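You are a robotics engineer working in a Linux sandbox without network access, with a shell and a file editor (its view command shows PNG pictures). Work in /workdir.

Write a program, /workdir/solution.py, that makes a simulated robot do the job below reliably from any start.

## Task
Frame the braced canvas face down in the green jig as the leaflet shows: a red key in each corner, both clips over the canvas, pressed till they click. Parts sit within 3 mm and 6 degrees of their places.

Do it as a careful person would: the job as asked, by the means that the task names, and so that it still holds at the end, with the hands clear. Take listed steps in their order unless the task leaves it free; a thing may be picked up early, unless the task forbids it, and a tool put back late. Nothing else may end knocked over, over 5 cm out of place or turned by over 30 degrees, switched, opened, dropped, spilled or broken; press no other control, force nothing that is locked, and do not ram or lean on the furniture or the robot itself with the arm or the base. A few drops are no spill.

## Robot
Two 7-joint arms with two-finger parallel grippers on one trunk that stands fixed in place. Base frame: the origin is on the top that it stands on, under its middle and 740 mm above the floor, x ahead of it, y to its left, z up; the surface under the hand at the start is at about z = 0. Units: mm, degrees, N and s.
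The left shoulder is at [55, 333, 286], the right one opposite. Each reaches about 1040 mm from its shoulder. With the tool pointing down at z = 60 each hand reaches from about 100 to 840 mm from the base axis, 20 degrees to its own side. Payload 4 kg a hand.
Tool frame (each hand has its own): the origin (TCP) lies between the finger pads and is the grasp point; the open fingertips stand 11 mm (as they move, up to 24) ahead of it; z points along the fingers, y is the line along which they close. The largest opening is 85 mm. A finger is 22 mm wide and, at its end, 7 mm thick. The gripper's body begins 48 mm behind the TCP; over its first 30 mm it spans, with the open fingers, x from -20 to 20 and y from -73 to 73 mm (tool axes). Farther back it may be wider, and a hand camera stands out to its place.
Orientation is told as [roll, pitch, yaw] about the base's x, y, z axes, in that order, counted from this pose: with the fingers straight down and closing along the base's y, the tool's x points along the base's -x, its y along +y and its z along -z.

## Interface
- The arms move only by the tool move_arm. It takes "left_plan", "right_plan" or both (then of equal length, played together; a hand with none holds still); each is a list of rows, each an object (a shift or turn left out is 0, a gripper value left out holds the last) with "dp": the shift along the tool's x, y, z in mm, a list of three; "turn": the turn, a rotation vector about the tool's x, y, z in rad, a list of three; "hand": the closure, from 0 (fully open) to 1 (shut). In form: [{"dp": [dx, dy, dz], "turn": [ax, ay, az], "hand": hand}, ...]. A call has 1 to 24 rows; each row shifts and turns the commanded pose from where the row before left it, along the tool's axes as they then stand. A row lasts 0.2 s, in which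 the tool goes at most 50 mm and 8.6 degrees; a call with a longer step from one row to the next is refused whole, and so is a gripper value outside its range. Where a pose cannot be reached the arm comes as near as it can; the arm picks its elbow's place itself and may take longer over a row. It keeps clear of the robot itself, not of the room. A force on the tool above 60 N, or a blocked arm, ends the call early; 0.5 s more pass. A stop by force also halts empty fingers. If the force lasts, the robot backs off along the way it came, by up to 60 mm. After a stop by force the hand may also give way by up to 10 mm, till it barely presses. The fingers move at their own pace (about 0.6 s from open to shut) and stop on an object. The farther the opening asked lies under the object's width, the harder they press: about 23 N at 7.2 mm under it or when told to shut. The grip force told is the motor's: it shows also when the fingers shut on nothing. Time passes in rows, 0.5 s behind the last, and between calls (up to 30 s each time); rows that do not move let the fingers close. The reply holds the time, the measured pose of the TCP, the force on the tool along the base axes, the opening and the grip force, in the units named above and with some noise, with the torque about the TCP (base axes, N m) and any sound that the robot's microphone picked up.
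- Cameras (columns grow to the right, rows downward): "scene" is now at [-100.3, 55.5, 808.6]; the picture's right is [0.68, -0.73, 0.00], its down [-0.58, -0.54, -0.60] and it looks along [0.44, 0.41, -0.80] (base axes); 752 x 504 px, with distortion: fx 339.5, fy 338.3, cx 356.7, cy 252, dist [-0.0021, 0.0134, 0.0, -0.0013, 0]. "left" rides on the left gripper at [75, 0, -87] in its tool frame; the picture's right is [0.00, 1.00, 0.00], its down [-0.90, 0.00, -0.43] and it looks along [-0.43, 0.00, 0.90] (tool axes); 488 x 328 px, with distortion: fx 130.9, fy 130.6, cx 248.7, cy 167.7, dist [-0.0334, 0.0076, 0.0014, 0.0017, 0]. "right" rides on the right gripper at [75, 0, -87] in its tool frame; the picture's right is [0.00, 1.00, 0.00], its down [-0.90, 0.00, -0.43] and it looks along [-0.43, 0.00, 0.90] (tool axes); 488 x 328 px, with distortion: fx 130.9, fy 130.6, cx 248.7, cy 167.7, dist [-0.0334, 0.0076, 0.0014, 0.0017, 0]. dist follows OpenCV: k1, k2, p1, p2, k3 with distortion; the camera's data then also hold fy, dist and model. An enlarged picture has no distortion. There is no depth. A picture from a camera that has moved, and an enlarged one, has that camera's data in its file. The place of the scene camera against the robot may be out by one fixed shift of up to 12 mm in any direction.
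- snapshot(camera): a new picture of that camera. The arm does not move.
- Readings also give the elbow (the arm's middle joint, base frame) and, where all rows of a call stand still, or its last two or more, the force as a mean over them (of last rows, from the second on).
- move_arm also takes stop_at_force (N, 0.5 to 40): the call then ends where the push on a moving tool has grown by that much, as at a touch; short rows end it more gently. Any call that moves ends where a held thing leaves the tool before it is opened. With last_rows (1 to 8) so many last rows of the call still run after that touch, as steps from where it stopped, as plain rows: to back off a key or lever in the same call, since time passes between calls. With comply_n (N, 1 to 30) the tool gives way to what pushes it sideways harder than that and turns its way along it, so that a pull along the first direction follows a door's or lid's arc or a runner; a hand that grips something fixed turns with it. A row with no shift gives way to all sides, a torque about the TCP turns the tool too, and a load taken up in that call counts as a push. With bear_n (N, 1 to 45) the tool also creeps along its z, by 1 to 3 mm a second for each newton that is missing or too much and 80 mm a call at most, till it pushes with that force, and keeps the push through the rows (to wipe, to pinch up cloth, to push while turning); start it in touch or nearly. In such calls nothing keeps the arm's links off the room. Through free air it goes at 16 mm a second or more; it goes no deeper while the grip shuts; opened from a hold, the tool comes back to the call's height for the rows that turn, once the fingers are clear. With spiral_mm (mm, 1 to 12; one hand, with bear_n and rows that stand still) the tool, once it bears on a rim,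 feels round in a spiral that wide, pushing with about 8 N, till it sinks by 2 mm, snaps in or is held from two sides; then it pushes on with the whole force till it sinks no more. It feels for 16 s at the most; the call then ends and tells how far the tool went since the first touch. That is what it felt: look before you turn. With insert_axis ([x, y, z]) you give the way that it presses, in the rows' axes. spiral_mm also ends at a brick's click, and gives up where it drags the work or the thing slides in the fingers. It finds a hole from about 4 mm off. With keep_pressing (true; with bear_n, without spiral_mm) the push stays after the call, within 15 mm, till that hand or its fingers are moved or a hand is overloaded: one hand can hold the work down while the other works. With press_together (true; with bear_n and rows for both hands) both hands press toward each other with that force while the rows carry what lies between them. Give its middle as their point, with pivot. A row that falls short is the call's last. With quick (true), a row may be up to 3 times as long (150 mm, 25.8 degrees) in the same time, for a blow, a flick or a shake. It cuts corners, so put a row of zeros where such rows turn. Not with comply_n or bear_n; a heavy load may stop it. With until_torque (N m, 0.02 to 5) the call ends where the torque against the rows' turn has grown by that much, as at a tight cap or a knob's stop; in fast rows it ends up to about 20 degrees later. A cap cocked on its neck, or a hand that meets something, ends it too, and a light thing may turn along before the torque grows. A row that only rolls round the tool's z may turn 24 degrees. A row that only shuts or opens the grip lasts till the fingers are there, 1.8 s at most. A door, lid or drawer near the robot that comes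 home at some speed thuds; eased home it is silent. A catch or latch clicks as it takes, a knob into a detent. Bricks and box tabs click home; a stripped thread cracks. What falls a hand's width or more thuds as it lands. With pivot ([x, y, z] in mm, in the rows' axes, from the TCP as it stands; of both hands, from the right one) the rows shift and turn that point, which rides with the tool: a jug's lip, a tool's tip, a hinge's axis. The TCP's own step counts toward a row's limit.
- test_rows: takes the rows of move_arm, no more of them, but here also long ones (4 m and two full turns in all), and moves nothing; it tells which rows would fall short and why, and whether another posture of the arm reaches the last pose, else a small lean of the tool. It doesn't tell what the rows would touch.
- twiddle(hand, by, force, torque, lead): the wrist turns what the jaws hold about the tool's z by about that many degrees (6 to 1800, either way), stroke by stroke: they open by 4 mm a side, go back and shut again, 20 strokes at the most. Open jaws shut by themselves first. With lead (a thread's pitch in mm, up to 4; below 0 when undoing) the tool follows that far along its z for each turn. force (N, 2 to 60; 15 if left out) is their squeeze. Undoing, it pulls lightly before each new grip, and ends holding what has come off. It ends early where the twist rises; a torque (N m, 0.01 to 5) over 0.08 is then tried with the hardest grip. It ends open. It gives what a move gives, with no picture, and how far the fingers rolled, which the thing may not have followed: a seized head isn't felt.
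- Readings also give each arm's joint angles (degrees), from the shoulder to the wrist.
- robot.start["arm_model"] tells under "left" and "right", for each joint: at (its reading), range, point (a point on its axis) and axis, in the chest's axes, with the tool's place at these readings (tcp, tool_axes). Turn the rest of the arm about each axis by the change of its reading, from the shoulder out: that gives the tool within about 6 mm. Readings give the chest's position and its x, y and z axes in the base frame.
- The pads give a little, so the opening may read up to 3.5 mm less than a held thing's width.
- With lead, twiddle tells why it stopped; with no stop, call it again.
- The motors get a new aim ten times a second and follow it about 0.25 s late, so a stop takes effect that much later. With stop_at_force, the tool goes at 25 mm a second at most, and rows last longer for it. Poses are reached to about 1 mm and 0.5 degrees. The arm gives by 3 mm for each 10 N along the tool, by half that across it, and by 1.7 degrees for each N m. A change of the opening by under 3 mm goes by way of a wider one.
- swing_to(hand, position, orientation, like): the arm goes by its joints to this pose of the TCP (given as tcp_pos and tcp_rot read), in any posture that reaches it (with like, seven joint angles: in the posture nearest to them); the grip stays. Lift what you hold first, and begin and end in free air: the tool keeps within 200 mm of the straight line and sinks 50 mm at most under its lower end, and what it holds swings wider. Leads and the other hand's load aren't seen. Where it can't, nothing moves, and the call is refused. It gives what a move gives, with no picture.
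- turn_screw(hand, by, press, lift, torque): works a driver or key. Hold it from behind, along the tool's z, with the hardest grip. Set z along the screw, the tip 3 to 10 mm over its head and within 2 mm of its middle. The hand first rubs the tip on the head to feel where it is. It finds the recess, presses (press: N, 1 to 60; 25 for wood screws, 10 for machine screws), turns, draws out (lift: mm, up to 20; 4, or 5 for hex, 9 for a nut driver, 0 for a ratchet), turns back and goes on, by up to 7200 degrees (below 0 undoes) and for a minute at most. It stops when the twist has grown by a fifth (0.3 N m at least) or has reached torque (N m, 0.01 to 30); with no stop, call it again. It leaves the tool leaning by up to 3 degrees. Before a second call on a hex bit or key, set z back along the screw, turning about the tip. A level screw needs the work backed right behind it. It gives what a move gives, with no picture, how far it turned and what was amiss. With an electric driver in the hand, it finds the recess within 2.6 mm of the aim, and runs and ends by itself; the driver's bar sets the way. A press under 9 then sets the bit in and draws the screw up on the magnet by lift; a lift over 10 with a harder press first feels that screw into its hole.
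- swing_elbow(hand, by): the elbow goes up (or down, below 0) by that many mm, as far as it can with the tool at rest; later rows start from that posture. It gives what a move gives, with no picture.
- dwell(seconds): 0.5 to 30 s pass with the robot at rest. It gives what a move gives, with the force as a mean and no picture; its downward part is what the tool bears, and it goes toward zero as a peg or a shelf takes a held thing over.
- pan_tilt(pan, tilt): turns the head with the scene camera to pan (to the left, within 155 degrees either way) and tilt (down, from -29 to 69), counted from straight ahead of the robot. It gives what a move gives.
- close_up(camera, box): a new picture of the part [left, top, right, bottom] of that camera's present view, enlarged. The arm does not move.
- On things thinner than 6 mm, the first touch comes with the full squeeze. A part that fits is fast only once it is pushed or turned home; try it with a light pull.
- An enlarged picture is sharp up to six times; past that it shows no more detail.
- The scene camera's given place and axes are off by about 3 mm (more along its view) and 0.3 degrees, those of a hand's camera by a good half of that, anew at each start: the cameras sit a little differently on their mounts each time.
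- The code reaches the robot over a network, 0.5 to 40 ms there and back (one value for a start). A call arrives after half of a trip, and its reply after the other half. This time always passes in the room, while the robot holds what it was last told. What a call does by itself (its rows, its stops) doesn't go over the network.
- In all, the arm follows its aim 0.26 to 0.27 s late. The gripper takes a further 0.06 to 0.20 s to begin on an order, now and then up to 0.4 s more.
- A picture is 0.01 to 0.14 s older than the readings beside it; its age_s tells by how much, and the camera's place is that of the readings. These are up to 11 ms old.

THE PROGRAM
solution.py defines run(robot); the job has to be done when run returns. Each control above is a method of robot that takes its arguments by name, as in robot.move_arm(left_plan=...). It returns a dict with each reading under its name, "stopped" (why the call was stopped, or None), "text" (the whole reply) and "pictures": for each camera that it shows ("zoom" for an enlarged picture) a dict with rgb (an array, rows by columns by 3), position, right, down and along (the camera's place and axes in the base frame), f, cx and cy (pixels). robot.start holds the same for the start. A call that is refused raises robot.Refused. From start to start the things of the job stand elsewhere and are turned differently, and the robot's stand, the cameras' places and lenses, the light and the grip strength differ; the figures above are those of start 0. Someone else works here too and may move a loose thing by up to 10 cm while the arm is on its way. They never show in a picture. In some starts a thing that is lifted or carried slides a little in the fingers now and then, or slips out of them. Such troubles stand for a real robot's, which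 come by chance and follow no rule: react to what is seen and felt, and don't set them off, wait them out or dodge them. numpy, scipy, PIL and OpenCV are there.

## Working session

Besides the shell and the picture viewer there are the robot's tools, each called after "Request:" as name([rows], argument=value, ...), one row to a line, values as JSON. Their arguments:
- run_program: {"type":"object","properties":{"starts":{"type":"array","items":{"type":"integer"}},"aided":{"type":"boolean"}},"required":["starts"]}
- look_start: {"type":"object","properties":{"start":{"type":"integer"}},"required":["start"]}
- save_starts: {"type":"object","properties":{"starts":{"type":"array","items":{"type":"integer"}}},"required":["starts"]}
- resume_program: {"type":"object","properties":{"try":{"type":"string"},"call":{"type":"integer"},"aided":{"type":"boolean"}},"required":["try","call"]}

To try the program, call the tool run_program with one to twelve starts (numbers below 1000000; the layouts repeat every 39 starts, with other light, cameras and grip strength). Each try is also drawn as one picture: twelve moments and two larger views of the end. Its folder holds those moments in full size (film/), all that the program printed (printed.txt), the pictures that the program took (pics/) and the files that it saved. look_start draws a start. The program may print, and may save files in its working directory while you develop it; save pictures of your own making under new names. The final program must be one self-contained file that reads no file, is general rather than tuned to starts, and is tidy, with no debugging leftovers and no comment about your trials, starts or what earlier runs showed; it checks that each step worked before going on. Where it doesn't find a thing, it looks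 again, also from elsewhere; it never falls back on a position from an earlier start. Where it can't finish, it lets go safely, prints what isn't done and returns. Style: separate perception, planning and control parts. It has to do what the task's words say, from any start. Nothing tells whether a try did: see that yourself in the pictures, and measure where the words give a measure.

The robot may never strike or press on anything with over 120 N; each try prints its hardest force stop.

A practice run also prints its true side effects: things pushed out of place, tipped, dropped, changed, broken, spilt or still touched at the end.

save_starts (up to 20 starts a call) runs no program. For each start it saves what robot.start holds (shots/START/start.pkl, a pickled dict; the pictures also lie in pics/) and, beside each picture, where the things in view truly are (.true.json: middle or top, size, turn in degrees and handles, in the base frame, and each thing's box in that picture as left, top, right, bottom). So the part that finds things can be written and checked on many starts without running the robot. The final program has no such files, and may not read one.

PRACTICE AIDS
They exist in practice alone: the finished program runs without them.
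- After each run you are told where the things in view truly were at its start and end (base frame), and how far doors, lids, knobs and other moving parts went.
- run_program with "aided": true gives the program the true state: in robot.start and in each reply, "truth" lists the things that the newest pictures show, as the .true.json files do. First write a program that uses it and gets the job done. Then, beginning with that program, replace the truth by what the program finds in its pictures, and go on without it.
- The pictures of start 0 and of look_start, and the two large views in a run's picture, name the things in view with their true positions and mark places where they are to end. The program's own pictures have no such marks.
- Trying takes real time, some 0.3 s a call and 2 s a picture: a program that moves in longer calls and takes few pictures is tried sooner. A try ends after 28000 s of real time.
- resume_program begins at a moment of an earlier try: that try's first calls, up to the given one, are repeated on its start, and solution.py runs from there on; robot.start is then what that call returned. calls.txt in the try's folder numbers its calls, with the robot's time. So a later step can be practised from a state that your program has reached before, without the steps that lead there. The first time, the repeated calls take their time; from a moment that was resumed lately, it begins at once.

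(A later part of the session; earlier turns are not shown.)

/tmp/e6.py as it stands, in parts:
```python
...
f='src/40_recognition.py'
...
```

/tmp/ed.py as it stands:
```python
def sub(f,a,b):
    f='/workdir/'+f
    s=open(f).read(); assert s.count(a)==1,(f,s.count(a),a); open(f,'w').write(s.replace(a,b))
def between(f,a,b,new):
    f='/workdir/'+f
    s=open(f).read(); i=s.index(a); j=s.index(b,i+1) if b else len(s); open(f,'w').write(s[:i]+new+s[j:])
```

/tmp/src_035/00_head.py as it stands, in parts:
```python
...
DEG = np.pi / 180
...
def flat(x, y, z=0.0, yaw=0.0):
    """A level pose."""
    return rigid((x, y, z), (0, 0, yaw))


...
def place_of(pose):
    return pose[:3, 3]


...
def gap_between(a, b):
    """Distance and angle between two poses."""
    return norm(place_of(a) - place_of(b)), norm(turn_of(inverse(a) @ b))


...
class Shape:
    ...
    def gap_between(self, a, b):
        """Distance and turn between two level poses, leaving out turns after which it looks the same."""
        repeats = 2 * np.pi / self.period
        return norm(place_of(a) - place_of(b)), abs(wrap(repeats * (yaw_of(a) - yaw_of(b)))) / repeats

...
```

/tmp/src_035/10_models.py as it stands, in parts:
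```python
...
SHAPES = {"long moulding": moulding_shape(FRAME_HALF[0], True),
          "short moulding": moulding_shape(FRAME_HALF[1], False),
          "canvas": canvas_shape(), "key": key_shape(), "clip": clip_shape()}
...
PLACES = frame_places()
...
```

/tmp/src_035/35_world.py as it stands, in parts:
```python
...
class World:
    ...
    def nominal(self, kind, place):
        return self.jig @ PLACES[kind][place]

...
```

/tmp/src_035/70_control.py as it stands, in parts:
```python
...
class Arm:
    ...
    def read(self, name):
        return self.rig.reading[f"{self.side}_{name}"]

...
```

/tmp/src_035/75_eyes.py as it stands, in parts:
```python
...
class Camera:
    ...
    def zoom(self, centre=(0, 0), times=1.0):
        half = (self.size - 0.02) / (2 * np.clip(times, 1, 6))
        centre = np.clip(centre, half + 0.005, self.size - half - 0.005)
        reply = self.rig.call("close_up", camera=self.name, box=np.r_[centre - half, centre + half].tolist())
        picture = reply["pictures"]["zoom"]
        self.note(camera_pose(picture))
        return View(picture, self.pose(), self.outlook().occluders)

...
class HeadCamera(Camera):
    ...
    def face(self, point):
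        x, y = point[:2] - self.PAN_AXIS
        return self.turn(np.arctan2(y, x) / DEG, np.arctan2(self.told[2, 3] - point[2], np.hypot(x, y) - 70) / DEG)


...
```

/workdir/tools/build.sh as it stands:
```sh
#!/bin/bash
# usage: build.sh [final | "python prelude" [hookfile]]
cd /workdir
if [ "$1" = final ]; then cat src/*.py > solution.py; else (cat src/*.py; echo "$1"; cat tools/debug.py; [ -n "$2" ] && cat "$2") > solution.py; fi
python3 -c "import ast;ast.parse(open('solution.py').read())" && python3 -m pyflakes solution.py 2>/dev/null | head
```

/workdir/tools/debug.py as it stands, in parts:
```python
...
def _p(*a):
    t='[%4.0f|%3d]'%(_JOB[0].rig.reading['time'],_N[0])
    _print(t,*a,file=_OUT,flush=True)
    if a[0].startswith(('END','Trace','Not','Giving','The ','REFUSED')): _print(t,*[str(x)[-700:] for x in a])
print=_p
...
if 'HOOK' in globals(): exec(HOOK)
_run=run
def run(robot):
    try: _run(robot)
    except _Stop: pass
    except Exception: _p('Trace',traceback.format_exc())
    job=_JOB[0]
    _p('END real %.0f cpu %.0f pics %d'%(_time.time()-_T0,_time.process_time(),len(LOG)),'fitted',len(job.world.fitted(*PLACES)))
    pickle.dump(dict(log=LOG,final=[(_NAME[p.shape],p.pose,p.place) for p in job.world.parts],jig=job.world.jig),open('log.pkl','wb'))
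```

```bash
cd /workdir; for d in runs/035*; do echo -n "${d##*/}: "; grep -o "heard:.*" $d/trace.txt | sort | uniq -c | tr '\n' ' '; echo; done; tools/build.sh final; wc solution.py; grep -n -i "start[0-9]\|trial\|debug\|layout\|earlier run\|TODO\|open(" solution.py; cp solution.py /tmp/final_036.py
```

```text
035_start234:       2 heard: snap 
035_start237:       2 heard: snap 
035_start238:       2 heard: snap 
035_start240:       2 heard: snap 
035_start243:       2 heard: snap 
035_start245:       2 heard: snap 
035_start246:       2 heard: snap 
035_start249:       2 heard: snap 
035_start250:       2 heard: snap 
035_start253:       2 heard: snap 
  3008  17543 147125 solution.py
3:Layout of this file: geometry, part models, perception, planning, control, the job.
```

Request:
run_program(starts=[20,21,22,23,24,25,26,27,28,29])

```text
start 20: the program ran to its end; ended at 430 s after 320 calls; force stops 0; side effects: none; picture: runs/036_start20/film.png
truly, at the start (base frame, mm): long frame moulding middle [71.0, 560.0, 15.0], turned -98.0 degrees; butterfly key middle [381.0, 677.0, 8.0], turned -120.0 degrees; short frame moulding middle [350.0, 311.0, 11.0], turned 171.0 degrees; butterfly key middle [300.0, 662.0, 8.0], turned 92.0 degrees; long frame moulding middle [235.0, 795.0, 15.0], turned -10.0 degrees; short frame moulding middle [443.0, 210.0, 11.0], turned 172.0 degrees; butterfly key middle [189.0, 663.0, 8.0], turned 63.0 degrees; braced canvas middle [251.0, 75.0, 8.0], turned 0.0 degrees; canvas clip middle [431.0, 967.0, 8.0], turned -75.0 degrees; canvas clip middle [361.0, 723.0, 8.0], turned -112.0 degrees; grooved post middle [264.0, -169.0, 79.0], turned 180.0 degrees; square pot rim middle [230.0, -63.0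, 9.0], turned -90.0 degrees; grooved post middle [206.0, -169.0, 79.0], turned 180.0 degrees; grooved post middle [264.0, -227.0, 79.0], turned 180.0 degrees; grooved post middle [206.0, -227.0, 79.0], turned 180.0 degrees; post block middle [235.0, -198.0, 12.0], turned -90.0 degrees
truly, at the end (base frame, mm): long frame moulding middle [217.0, 500.0, 27.0], turned -90.0 degrees; butterfly key middle [214.0, 608.0, 26.0], turned -137.0 degrees; short frame moulding middle [296.0, 604.0, 23.0], turned -180.0 degrees; butterfly key middle [378.0, 607.0, 26.0], turned 135.0 degrees; long frame moulding middle [374.0, 500.0, 27.0], turned 90.0 degrees; butterfly key middle [378.0, 393.0, 26.0], turned -136.0 degrees; short frame moulding middle [296.0, 396.0, 23.0], turned 0.0 degrees; butterfly key middle [214.0, 392.0, 26.0], turned -45.0 degrees; braced canvas middle [296.0, 500.0, 26.0], turned 90.0 degrees; canvas clip middle [228.0, 500.0, 42.0], turned -90.0 degrees; canvas clip middle [363.0, 500.0, 42.0], turned 90.0 degrees
The frame is finished.

start 21: the program ran to its end; ended at 439 s after 332 calls; force stops 0; side effects: none; picture: runs/036_start21/film.png
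truly, at the start (base frame, mm): long frame moulding middle [307.0, 600.0, 15.0], turned 1.0 degrees; butterfly key middle [235.0, 839.0, 8.0], turned 17.0 degrees; short frame moulding middle [145.0, 215.0, 11.0], turned 169.0 degrees; butterfly key middle [147.0, 532.0, 8.0], turned -98.0 degrees; long frame moulding middle [68.0, 692.0, 15.0], turned 3.0 degrees; butterfly key middle [274.0, 675.0, 8.0], turned 54.0 degrees; short frame moulding middle [238.0, 134.0, 11.0], turned -177.0 degrees; butterfly key middle [431.0, 777.0, 8.0], turned 79.0 degrees; braced canvas middle [251.0, -19.0, 8.0], turned 1.0 degrees; canvas clip middle [282.0, 749.0, 8.0], turned -169.0 degrees; canvas clip middle [260.0, 800.0, 8.0], turned -100.0 degrees; square pot rim middle [230.0, -163.0, 9.0], turned -90.0 degrees; grooved post middle [264.0, -269.0, 79.0], turned 180.0 degrees; grooved post middle [206.0, -269.0, 79.0], turned 180.0 degrees; grooved post middle [264.0, -327.0, 79.0], turned 180.0 degrees; grooved post middle [206.0, -327.0, 79.0], turned 180.0 degrees
truly, at the end (base frame, mm): long frame moulding middle [374.0, 400.0, 27.0], turned 90.0 degrees; butterfly key middle [376.0, 507.0, 26.0], turned -44.0 degrees; short frame moulding middle [295.0, 296.0, 23.0], turned 0.0 degrees; butterfly key middle [214.0, 292.0, 26.0], turned -44.0 degrees; long frame moulding middle [217.0, 400.0, 27.0], turned -90.0 degrees; butterfly key middle [213.0, 507.0, 26.0], turned 45.0 degrees; short frame moulding middle [295.0, 504.0, 23.0], turned -180.0 degrees; butterfly key middle [377.0, 293.0, 26.0], turned 44.0 degrees; braced canvas middle [294.0, 400.0, 26.0], turned 90.0 degrees; canvas clip middle [363.0, 400.0, 42.0], turned 90.0 degrees; canvas clip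 middle [228.0, 400.0, 42.0], turned -90.0 degrees
Setback: the fingers came down on something at a short moulding
Setback: a short moulding is not where it was seen
The frame is finished.

start 22: the program ran to its end; ended at 471 s after 345 calls; force stops 0; side effects: none; picture: runs/036_start22/film.png
truly, at the start (base frame, mm): long frame moulding middle [261.0, 183.0, 15.0], turned 9.0 degrees; butterfly key middle [345.0, 383.0, 8.0], turned -159.0 degrees; short frame moulding middle [245.0, -199.0, 11.0], turned 176.0 degrees; butterfly key middle [217.0, 326.0, 8.0], turned 1.0 degrees; long frame moulding middle [232.0, 530.0, 15.0], turned 13.0 degrees; butterfly key middle [121.0, 100.0, 8.0], turned 63.0 degrees; short frame moulding middle [332.0, -290.0, 11.0], turned -11.0 degrees; butterfly key middle [436.0, 276.0, 8.0], turned 74.0 degrees; braced canvas middle [249.0, -412.0, 8.0], turned -4.0 degrees; canvas clip middle [58.0, 193.0, 8.0], turned 147.0 degrees; canvas clip middle [304.0, 260.0, 8.0], turned -4.0 degrees; picture frame leaflet middle [595.0, -58.0, 133.0], turned -84.0 degrees
truly, at the end (base frame, mm): long frame moulding middle [216.0, 0.0, 27.0], turned -90.0 degrees; butterfly key middle [376.0, 107.0, 26.0], turned 135.0 degrees; short frame moulding middle [294.0, 104.0, 23.0], turned 180.0 degrees; butterfly key middle [212.0, -107.0, 26.0], turned 135.0 degrees; long frame moulding middle [373.0, -1.0, 27.0], turned 90.0 degrees; butterfly key middle [213.0, 108.0, 26.0], turned 45.0 degrees; short frame moulding middle [294.0, -105.0, 23.0], turned 0.0 degrees; butterfly key middle [376.0, -108.0, 26.0], turned 45.0 degrees; braced canvas middle [294.0, 0.0, 26.0], turned 90.0 degrees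; canvas clip middle [362.0, -1.0, 42.0], turned 89.0 degrees; canvas clip middle [227.0, 0.0, 42.0], turned -91.0 degrees
Setback: a long moulding is not where it was seen
Setback: the fingers closed to 0 mm at a key
Setback: a key is not where it was seen
The frame is finished.

start 23: the program ran to its end; ended at 446 s after 317 calls; force stops 0; side effects: none; picture: runs/036_start23/film.png
truly, at the start (base frame, mm): long frame moulding middle [290.0, 184.0, 15.0], turned 2.0 degrees; butterfly key middle [171.0, 345.0, 8.0], turned -41.0 degrees; short frame moulding middle [65.0, -139.0, 11.0], turned -169.0 degrees; butterfly key middle [243.0, 378.0, 8.0], turned -76.0 degrees; long frame moulding middle [295.0, 283.0, 15.0], turned -2.0 degrees; butterfly key middle [396.0, 386.0, 8.0], turned -136.0 degrees; short frame moulding middle [349.0, -268.0, 11.0], turned -180.0 degrees; butterfly key middle [442.0, 367.0, 8.0], turned -100.0 degrees; braced canvas middle [403.0, -424.0, 8.0], turned 33.0 degrees; canvas clip middle [347.0, 451.0, 8.0], turned -1.0 degrees; picture frame leaflet middle [596.0, 80.0, 133.0], turned -86.0 degrees
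truly, at the end (base frame, mm): long frame moulding middle [216.0, 1.0, 27.0], turned -90.0 degrees; butterfly key middle [213.0, -106.0, 26.0], turned -45.0 degrees; short frame moulding middle [295.0, 105.0, 23.0], turned -180.0 degrees; butterfly key middle [213.0, 108.0, 26.0], turned -135.0 degrees; long frame moulding middle [374.0, 1.0, 27.0], turned 90.0 degrees; butterfly key middle [377.0, 108.0, 26.0], turned 136.0 degrees; short frame moulding middle [295.0, -103.0, 23.0], turned 0.0 degrees; butterfly key middle [377.0, -106.0, 26.0], turned -135.0 degrees; braced canvas middle [295.0, 1.0, 26.0], turned 90.0 degrees; canvas clip middle [363.0, 1.0, 42.0], turned 90.0 degrees; canvas clip middle [227.0, 1.0, 42.0], turned -90.0 degrees
The frame is finished.

start 24: the program ran to its end; ended at 640 s after 413 calls; force stops 0; side effects: none; picture: runs/036_start24/film.png
truly, at the start (base frame, mm): long frame moulding middle [207.0, 496.0, 15.0], turned -171.0 degrees; butterfly key middle [156.0, 730.0, 8.0], turned -151.0 degrees; short frame moulding middle [122.0, 138.0, 11.0], turned -10.0 degrees; butterfly key middle [261.0, 758.0, 8.0], turned -118.0 degrees; long frame moulding middle [312.0, 585.0, 15.0], turned -4.0 degrees; butterfly key middle [149.0, 661.0, 8.0], turned -75.0 degrees; short frame moulding middle [200.0, 27.0, 11.0], turned 1.0 degrees; butterfly key middle [454.0, 268.0, 8.0], turned -149.0 degrees; braced canvas middle [316.0, -120.0, 8.0], turned -7.0 degrees; canvas clip middle [286.0, 682.0, 8.0], turned 77.0 degrees; canvas clip middle [365.0, 685.0, 8.0], turned 56.0 degrees; picture frame leaflet middle [596.0, 360.0, 133.0], turned -91.0 degrees; square pot rim middle [230.0, -263.0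, 9.0], turned -90.0 degrees
truly, at the end (base frame, mm): long frame moulding middle [217.0, 301.0, 27.0], turned -90.0 degrees; butterfly key middle [378.0, 407.0, 26.0], turned 135.0 degrees; short frame moulding middle [295.0, 196.0, 23.0], turned 0.0 degrees; butterfly key middle [377.0, 192.0, 26.0], turned -136.0 degrees; long frame moulding middle [374.0, 299.0, 27.0], turned 90.0 degrees; butterfly key middle [214.0, 408.0, 26.0], turned -136.0 degrees; short frame moulding middle [296.0, 404.0, 23.0], turned 180.0 degrees; butterfly key middle [213.0, 193.0, 26.0], turned -46.0 degrees; braced canvas middle [295.0, 300.0, 26.0], turned 90.0 degrees; canvas clip middle [228.0, 301.0, 42.0], turned -90.0 degrees; canvas clip middle [363.0, 299.0, 42.0], turned 90.0 degrees
Setback: the fingers came down on something at a long moulding
Setback: a long moulding is not where it was seen
Setback: stopped (left hand): the held thing left the tool; the commanded pose is now the measured one
Setback: stopped (left hand): the held thing left the tool; the commanded pose is now the measured one
The frame is finished.

start 25: the program ran to its end; ended at 496 s after 337 calls; force stops 0; side effects: none; picture: runs/036_start25/film.png
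truly, at the start (base frame, mm): long frame moulding middle [113.0, -62.0, 15.0], turned -99.0 degrees; butterfly key middle [260.0, 405.0, 8.0], turned 19.0 degrees; short frame moulding middle [241.0, -303.0, 11.0], turned 176.0 degrees; butterfly key middle [215.0, 332.0, 8.0], turned -94.0 degrees; long frame moulding middle [139.0, 230.0, 15.0], turned 7.0 degrees; butterfly key middle [149.0, 339.0, 8.0], turned -36.0 degrees; short frame moulding middle [220.0, -387.0, 11.0], turned -175.0 degrees; butterfly key middle [349.0, 302.0, 8.0], turned 65.0 degrees; braced canvas middle [403.0, -515.0, 8.0], turned -12.0 degrees; canvas clip middle [324.0, 193.0, 8.0], turned 95.0 degrees; canvas clip middle [406.0, 353.0, 8.0], turned 173.0 degrees; picture frame leaflet middle [527.0, -44.0, 133.0], turned -82.0 degrees; square pot rim middle [230.0, -663.0, 9.0], turned -90.0 degrees; grooved post middle [264.0, -769.0, 79.0], turned 180.0 degrees; grooved post middle [206.0, -769.0, 79.0], turned 180.0 degrees; grooved post middle [264.0, -827.0, 79.0], turned 180.0 degrees
truly, at the end (base frame, mm): long frame moulding middle [216.0, -101.0, 27.0], turned -90.0 degrees; butterfly key middle [376.0, -207.0, 26.0], turned 45.0 degrees; short frame moulding middle [295.0, 4.0, 23.0], turned -180.0 degrees; butterfly key middle [377.0, 8.0, 26.0], turned -45.0 degrees; long frame moulding middle [373.0, -99.0, 27.0], turned 90.0 degrees; butterfly key middle [213.0, -208.0, 26.0], turned -41.0 degrees; short frame moulding middle [295.0, -204.0, 23.0], turned 0.0 degrees; butterfly key middle [213.0, 7.0, 26.0], turned 45.0 degrees; braced canvas middle [293.0, -100.0, 26.0], turned 90.0 degrees; canvas clip middle [362.0, -99.0, 42.0], turned 90.0 degrees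; canvas clip middle [227.0, -101.0, 42.0], turned -90.0 degrees
The frame is finished.

start 26: the program ran to its end; ended at 487 s after 364 calls; force stops 0; side effects: none; picture: runs/036_start26/film.png
truly, at the start (base frame, mm): long frame moulding middle [206.0, 575.0, 15.0], turned -2.0 degrees; butterfly key middle [448.0, 652.0, 8.0], turned 2.0 degrees; short frame moulding middle [232.0, 218.0, 11.0], turned -178.0 degrees; butterfly key middle [84.0, 633.0, 8.0], turned 61.0 degrees; long frame moulding middle [151.0, 824.0, 15.0], turned -1.0 degrees; butterfly key middle [449.0, 456.0, 8.0], turned 79.0 degrees; short frame moulding middle [167.0, 85.0, 11.0], turned -153.0 degrees; butterfly key middle [73.0, 691.0, 8.0], turned -89.0 degrees; braced canvas middle [458.0, -42.0, 8.0], turned 1.0 degrees; canvas clip middle [244.0, 689.0, 8.0], turned 127.0 degrees; canvas clip middle [380.0, 653.0, 8.0], turned -108.0 degrees; square pot rim middle [230.0, -163.0, 9.0], turned -90.0 degrees; grooved post middle [264.0, -269.0, 79.0], turned 180.0 degrees; grooved post middle [206.0, -269.0, 79.0], turned 180.0 degrees; grooved post middle [264.0, -327.0, 79.0], turned 180.0 degrees; grooved post middle [206.0, -327.0, 79.0], turned 180.0 degrees
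truly, at the end (base frame, mm): long frame moulding middle [217.0, 401.0, 27.0], turned -90.0 degrees; butterfly key middle [214.0, 294.0, 26.0], turned -45.0 degrees; short frame moulding middle [294.0, 505.0, 23.0], turned -180.0 degrees; butterfly key middle [376.0, 508.0, 26.0], turned -45.0 degrees; long frame moulding middle [373.0, 401.0, 27.0], turned 90.0 degrees; butterfly key middle [213.0, 508.0, 26.0], turned 45.0 degrees; short frame moulding middle [296.0, 297.0, 23.0], turned 0.0 degrees; butterfly key middle [377.0, 294.0, 26.0], turned -136.0 degrees; braced canvas middle [295.0, 401.0, 26.0], turned 90.0 degrees; canvas clip middle [228.0, 401.0, 42.0], turned -89.0 degrees; canvas clip middle [362.0, 401.0, 42.0], turned 90.0 degrees
Setback: the fingers closed to 0 mm at a short moulding
Setback: a short moulding is not where it was seen
The frame is finished.

start 27: the program ran to its end; ended at 478 s after 378 calls; force stops 0; side effects: none; picture: runs/036_start27/film.png
truly, at the start (base frame, mm): long frame moulding middle [60.0, 547.0, 15.0], turned -102.0 degrees; butterfly key middle [491.0, 737.0, 8.0], turned 117.0 degrees; short frame moulding middle [242.0, 306.0, 11.0], turned -10.0 degrees; butterfly key middle [242.0, 665.0, 8.0], turned 0.0 degrees; long frame moulding middle [204.0, 798.0, 15.0], turned -175.0 degrees; butterfly key middle [223.0, 911.0, 8.0], turned -66.0 degrees; short frame moulding middle [275.0, 217.0, 11.0], turned -180.0 degrees; butterfly key middle [474.0, 802.0, 8.0], turned 13.0 degrees; braced canvas middle [393.0, 73.0, 8.0], turned -113.0 degrees; canvas clip middle [225.0, 989.0, 8.0], turned 129.0 degrees; grooved post middle [264.0, -169.0, 79.0], turned 180.0 degrees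; square pot rim middle [230.0, -63.0, 9.0], turned -90.0 degrees; grooved post middle [206.0, -169.0, 79.0], turned 180.0 degrees; grooved post middle [264.0, -227.0, 79.0], turned 180.0 degrees; grooved post middle [206.0, -227.0, 79.0], turned 180.0 degrees; post block middle [235.0, -198.0, 12.0], turned -90.0 degrees
truly, at the end (base frame, mm): long frame moulding middle [217.0, 500.0, 27.0], turned -90.0 degrees; butterfly key middle [215.0, 393.0, 26.0], turned 135.0 degrees; short frame moulding middle [296.0, 397.0, 23.0], turned 0.0 degrees; butterfly key middle [377.0, 608.0, 26.0], turned -45.0 degrees; long frame moulding middle [374.0, 501.0, 27.0], turned 90.0 degrees; butterfly key middle [214.0, 607.0, 26.0], turned -135.0 degrees; short frame moulding middle [296.0, 605.0, 23.0], turned -180.0 degrees; butterfly key middle [377.0, 394.0, 26.0], turned 45.0 degrees; braced canvas middle [295.0, 500.0, 26.0], turned -90.0 degrees; canvas clip middle [228.0, 499.0, 42.0], turned -91.0 degrees; canvas clip middle [363.0, 501.0, 42.0], turned 90.0 degrees
Setback: stopped in row 6 (left hand): the held thing left the tool; the commanded pose is now the measured one
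Setback: stopped (left hand): the held thing left the tool; the commanded pose is now the measured one
Setback: stopped (left hand): the held thing left the tool; the commanded pose is now the measured one
Setback: stopped (left hand): the held thing left the tool; the commanded pose is now the measured one
The frame is finished.

start 28: the program ran to its end; ended at 482 s after 346 calls; force stops 0; side effects: none; picture: runs/036_start28/film.png
truly, at the start (base frame, mm): long frame moulding middle [344.0, 353.0, 15.0], turned 17.0 degrees; butterfly key middle [-4.0, 164.0, 8.0], turned -147.0 degrees; short frame moulding middle [229.0, -238.0, 11.0], turned -178.0 degrees; butterfly key middle [92.0, 251.0, 8.0], turned 121.0 degrees; long frame moulding middle [241.0, 160.0, 15.0], turned 170.0 degrees; butterfly key middle [138.0, 325.0, 8.0], turned 92.0 degrees; short frame moulding middle [263.0, -338.0, 11.0], turned -172.0 degrees; butterfly key middle [-57.0, 94.0, 8.0], turned 84.0 degrees; braced canvas middle [212.0, -472.0, 8.0], turned -12.0 degrees; canvas clip middle [18.0, 88.0, 8.0], turned -70.0 degrees; canvas clip middle [194.0, 452.0, 8.0], turned 163.0 degrees; picture frame leaflet middle [504.0, -48.0, 133.0], turned -95.0 degrees
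truly, at the end (base frame, mm): long frame moulding middle [117.0, -50.0, 27.0], turned -90.0 degrees; short frame moulding middle [196.0, 54.0, 23.0], turned 180.0 degrees; butterfly key middle [277.0, -157.0, 26.0], turned 45.0 degrees; long frame moulding middle [274.0, -50.0, 27.0], turned 90.0 degrees; butterfly key middle [113.0, -157.0, 26.0], turned 136.0 degrees; short frame moulding middle [195.0, -154.0, 23.0], turned 0.0 degrees; braced canvas middle [195.0, -50.0, 26.0], turned 90.0 degrees; canvas clip middle [263.0, -50.0, 42.0], turned 90.0 degrees
The frame is finished.

start 29: the program ran to its end; ended at 514 s after 346 calls; force stops 0; side effects: none; picture: runs/036_start29/film.png
truly, at the start (base frame, mm): long frame moulding middle [206.0, 97.0, 15.0], turned 3.0 degrees; butterfly key middle [114.0, 282.0, 8.0], turned 172.0 degrees; short frame moulding middle [273.0, -291.0, 11.0], turned 7.0 degrees; butterfly key middle [170.0, 155.0, 8.0], turned 13.0 degrees; long frame moulding middle [242.0, 217.0, 15.0], turned -8.0 degrees; butterfly key middle [263.0, 349.0, 8.0], turned -165.0 degrees; short frame moulding middle [256.0, -361.0, 11.0], turned -179.0 degrees; butterfly key middle [511.0, 310.0, 8.0], turned -124.0 degrees; braced canvas middle [187.0, -516.0, 8.0], turned -15.0 degrees; canvas clip middle [284.0, 290.0, 8.0], turned -61.0 degrees; canvas clip middle [459.0, 313.0, 8.0], turned 59.0 degrees; picture frame leaflet middle [586.0, -63.0, 133.0], turned -89.0 degrees
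truly, at the end (base frame, mm): long frame moulding middle [216.0, -100.0, 27.0], turned -90.0 degrees; butterfly key middle [213.0, -207.0, 26.0], turned -45.0 degrees; short frame moulding middle [295.0, -204.0, 23.0], turned 0.0 degrees; butterfly key middle [377.0, 6.0, 26.0], turned -45.0 degrees; long frame moulding middle [374.0, -101.0, 27.0], turned 90.0 degrees; butterfly key middle [214.0, 7.0, 26.0], turned -136.0 degrees; short frame moulding middle [296.0, 4.0, 23.0], turned 180.0 degrees; butterfly key middle [377.0, -208.0, 26.0], turned -135.0 degrees; braced canvas middle [295.0, -100.0, 26.0], turned 90.0 degrees; canvas clip middle [227.0, -100.0, 42.0], turned -89.0 degrees; canvas clip middle [363.0, -101.0, 42.0], turned 90.0 degrees
Setback: a short moulding did not go into its place
The frame is finished.
```

```bash
cd /workdir; python3 - <<'E'
import cv2,glob,numpy as np
fs=sorted(glob.glob('runs/036_start28/pics/*zoom.png'),key=lambda f:int(f.split('/')[-1].split('_')[0]))[-12:]
ims=[cv2.resize(cv2.imread(f),(300,200)) for f in fs]
cv2.imwrite('view/a.png',np.vstack([np.hstack(ims[i:i+4]) for i in range(0,12,4)])); print(fs[0],fs[-1])
E
cat runs/036_start27/printed.txt; grep -n "left the tool\|heard" runs/036_start27/calls.txt | cut -c1-200 | head -20; head -3 runs/036_start27/calls.txt | cut -c1-200
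```

```text
runs/036_start28/pics/361_zoom.png runs/036_start28/pics/384_zoom.png
Setback: stopped in row 6 (left hand): the held thing left the tool; the commanded pose is now the measured one
Setback: stopped (left hand): the held thing left the tool; the commanded pose is now the measured one
Setback: stopped (left hand): the held thing left the tool; the commanded pose is now the measured one
Setback: stopped (left hand): the held thing left the tool; the commanded pose is now the measured one
The frame is finished.
1 0.0 s close_up
2 0.2 s close_up
3 1.7 s pan_tilt
```

View /workdir/runs/036_start28/film.png

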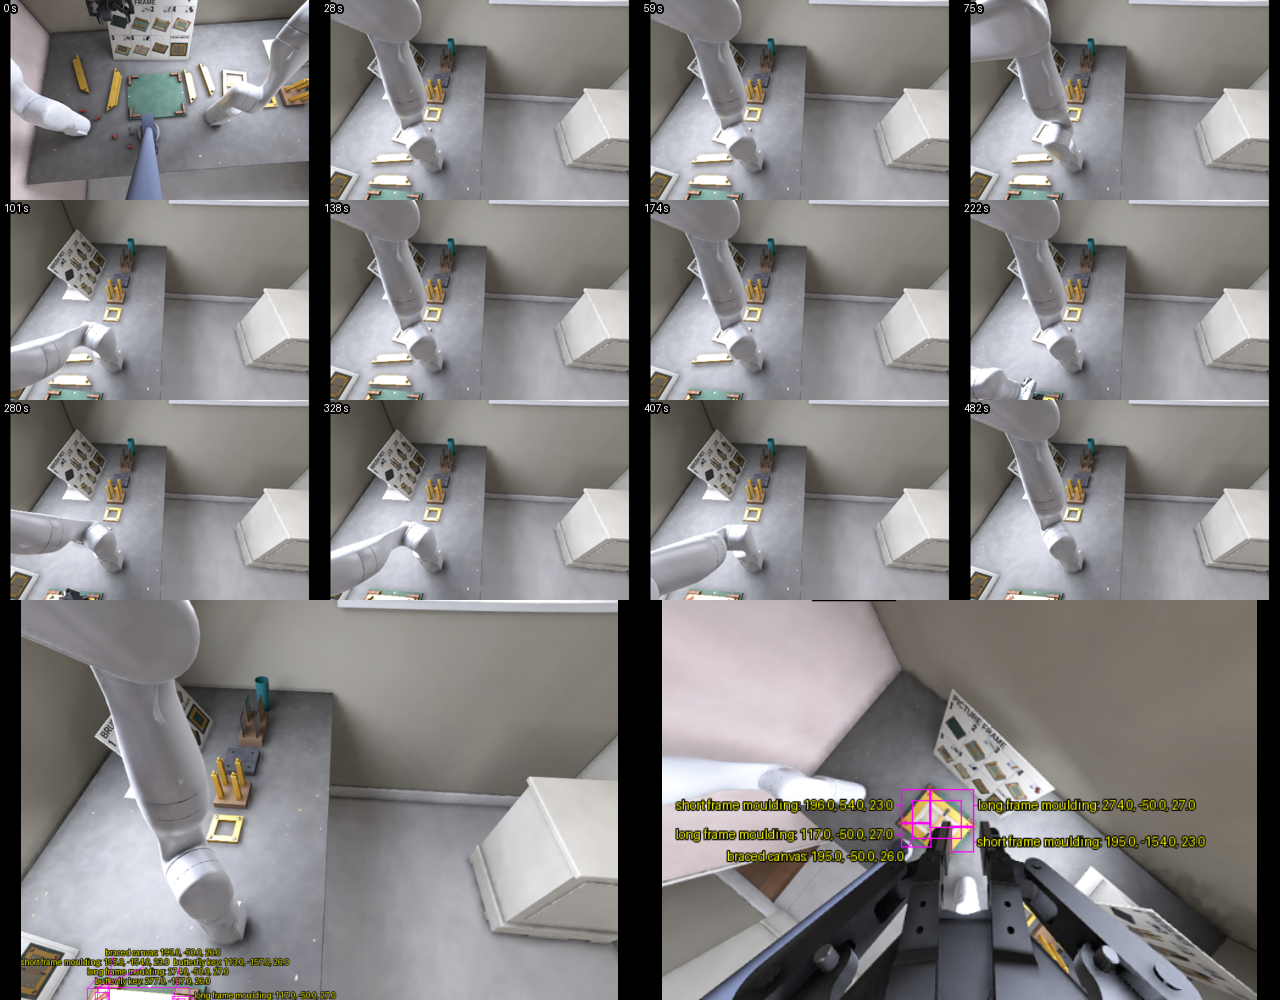

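View /workdir/view/a.png

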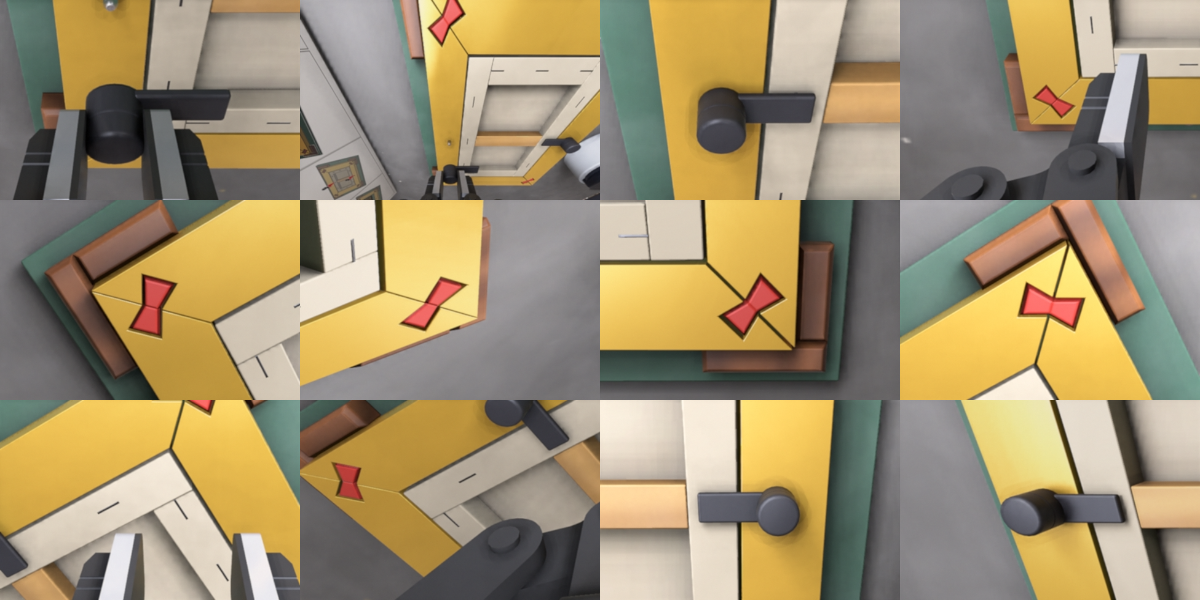

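```bash
cd /workdir; cp -r src /tmp/src_036; python3 - <<'E'
exec(open('/tmp/ed.py').read())
sub('tools/debug.py','''    job=_JOB[0]
    _p('END real''','''    job=_JOB[0]
    try: _verdict(job)
    except Exception: _p('Trace',traceback.format_exc())
    _p('END real''')
sub('tools/debug.py','''_run=run
''','''_KIND={'long frame moulding':'long moulding','short frame moulding':'short moulding','butterfly key':'key','braced canvas':'canvas','canvas clip':'clip'}
def _verdict(job):
    w=job.world
    if w.jig is None: return
    job.watcher.head.face(place_of(w.jig))
    if _TRUTH[0] is None: return
    T=[(_KIND[t['name']],t) for t in _TRUTH[0] if t['name'] in _KIND]; worst=[0,0,0]; unseen=[]
    for kind in PLACES:
        for i in range(len(PLACES[kind])):
            N=w.nominal(kind,i); off={'long moulding':-3.5,'short moulding':-3.5,'clip':-11.5}.get(kind,0)
            e=[(*SHAPES[kind].gap_between(flat(t['centre'][0],t['centre'][1],N[2,3],t['yaw']*DEG)@flat(0,off),N),abs(t['centre'][2]-{'long moulding':26.5,'short moulding':23,'key':26,'canvas':26,'clip':42}[kind])) for k,t in T if k==kind]
            e=min(e,default=(99,0,0))
            if e[0]>20: unseen.append(kind)
            else: worst=np.maximum(worst,e)
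    _p('END verdict worst %.1f mm %.1f deg dz %.1f'%(worst[0],worst[1]/DEG,worst[2]),'not there or unseen:',unseen)
_run=run
''')
E
tools/build.sh "LIMIT=2000"
cp /tmp/final_036.py tools/final_036.py
```

```text
(no output)
```

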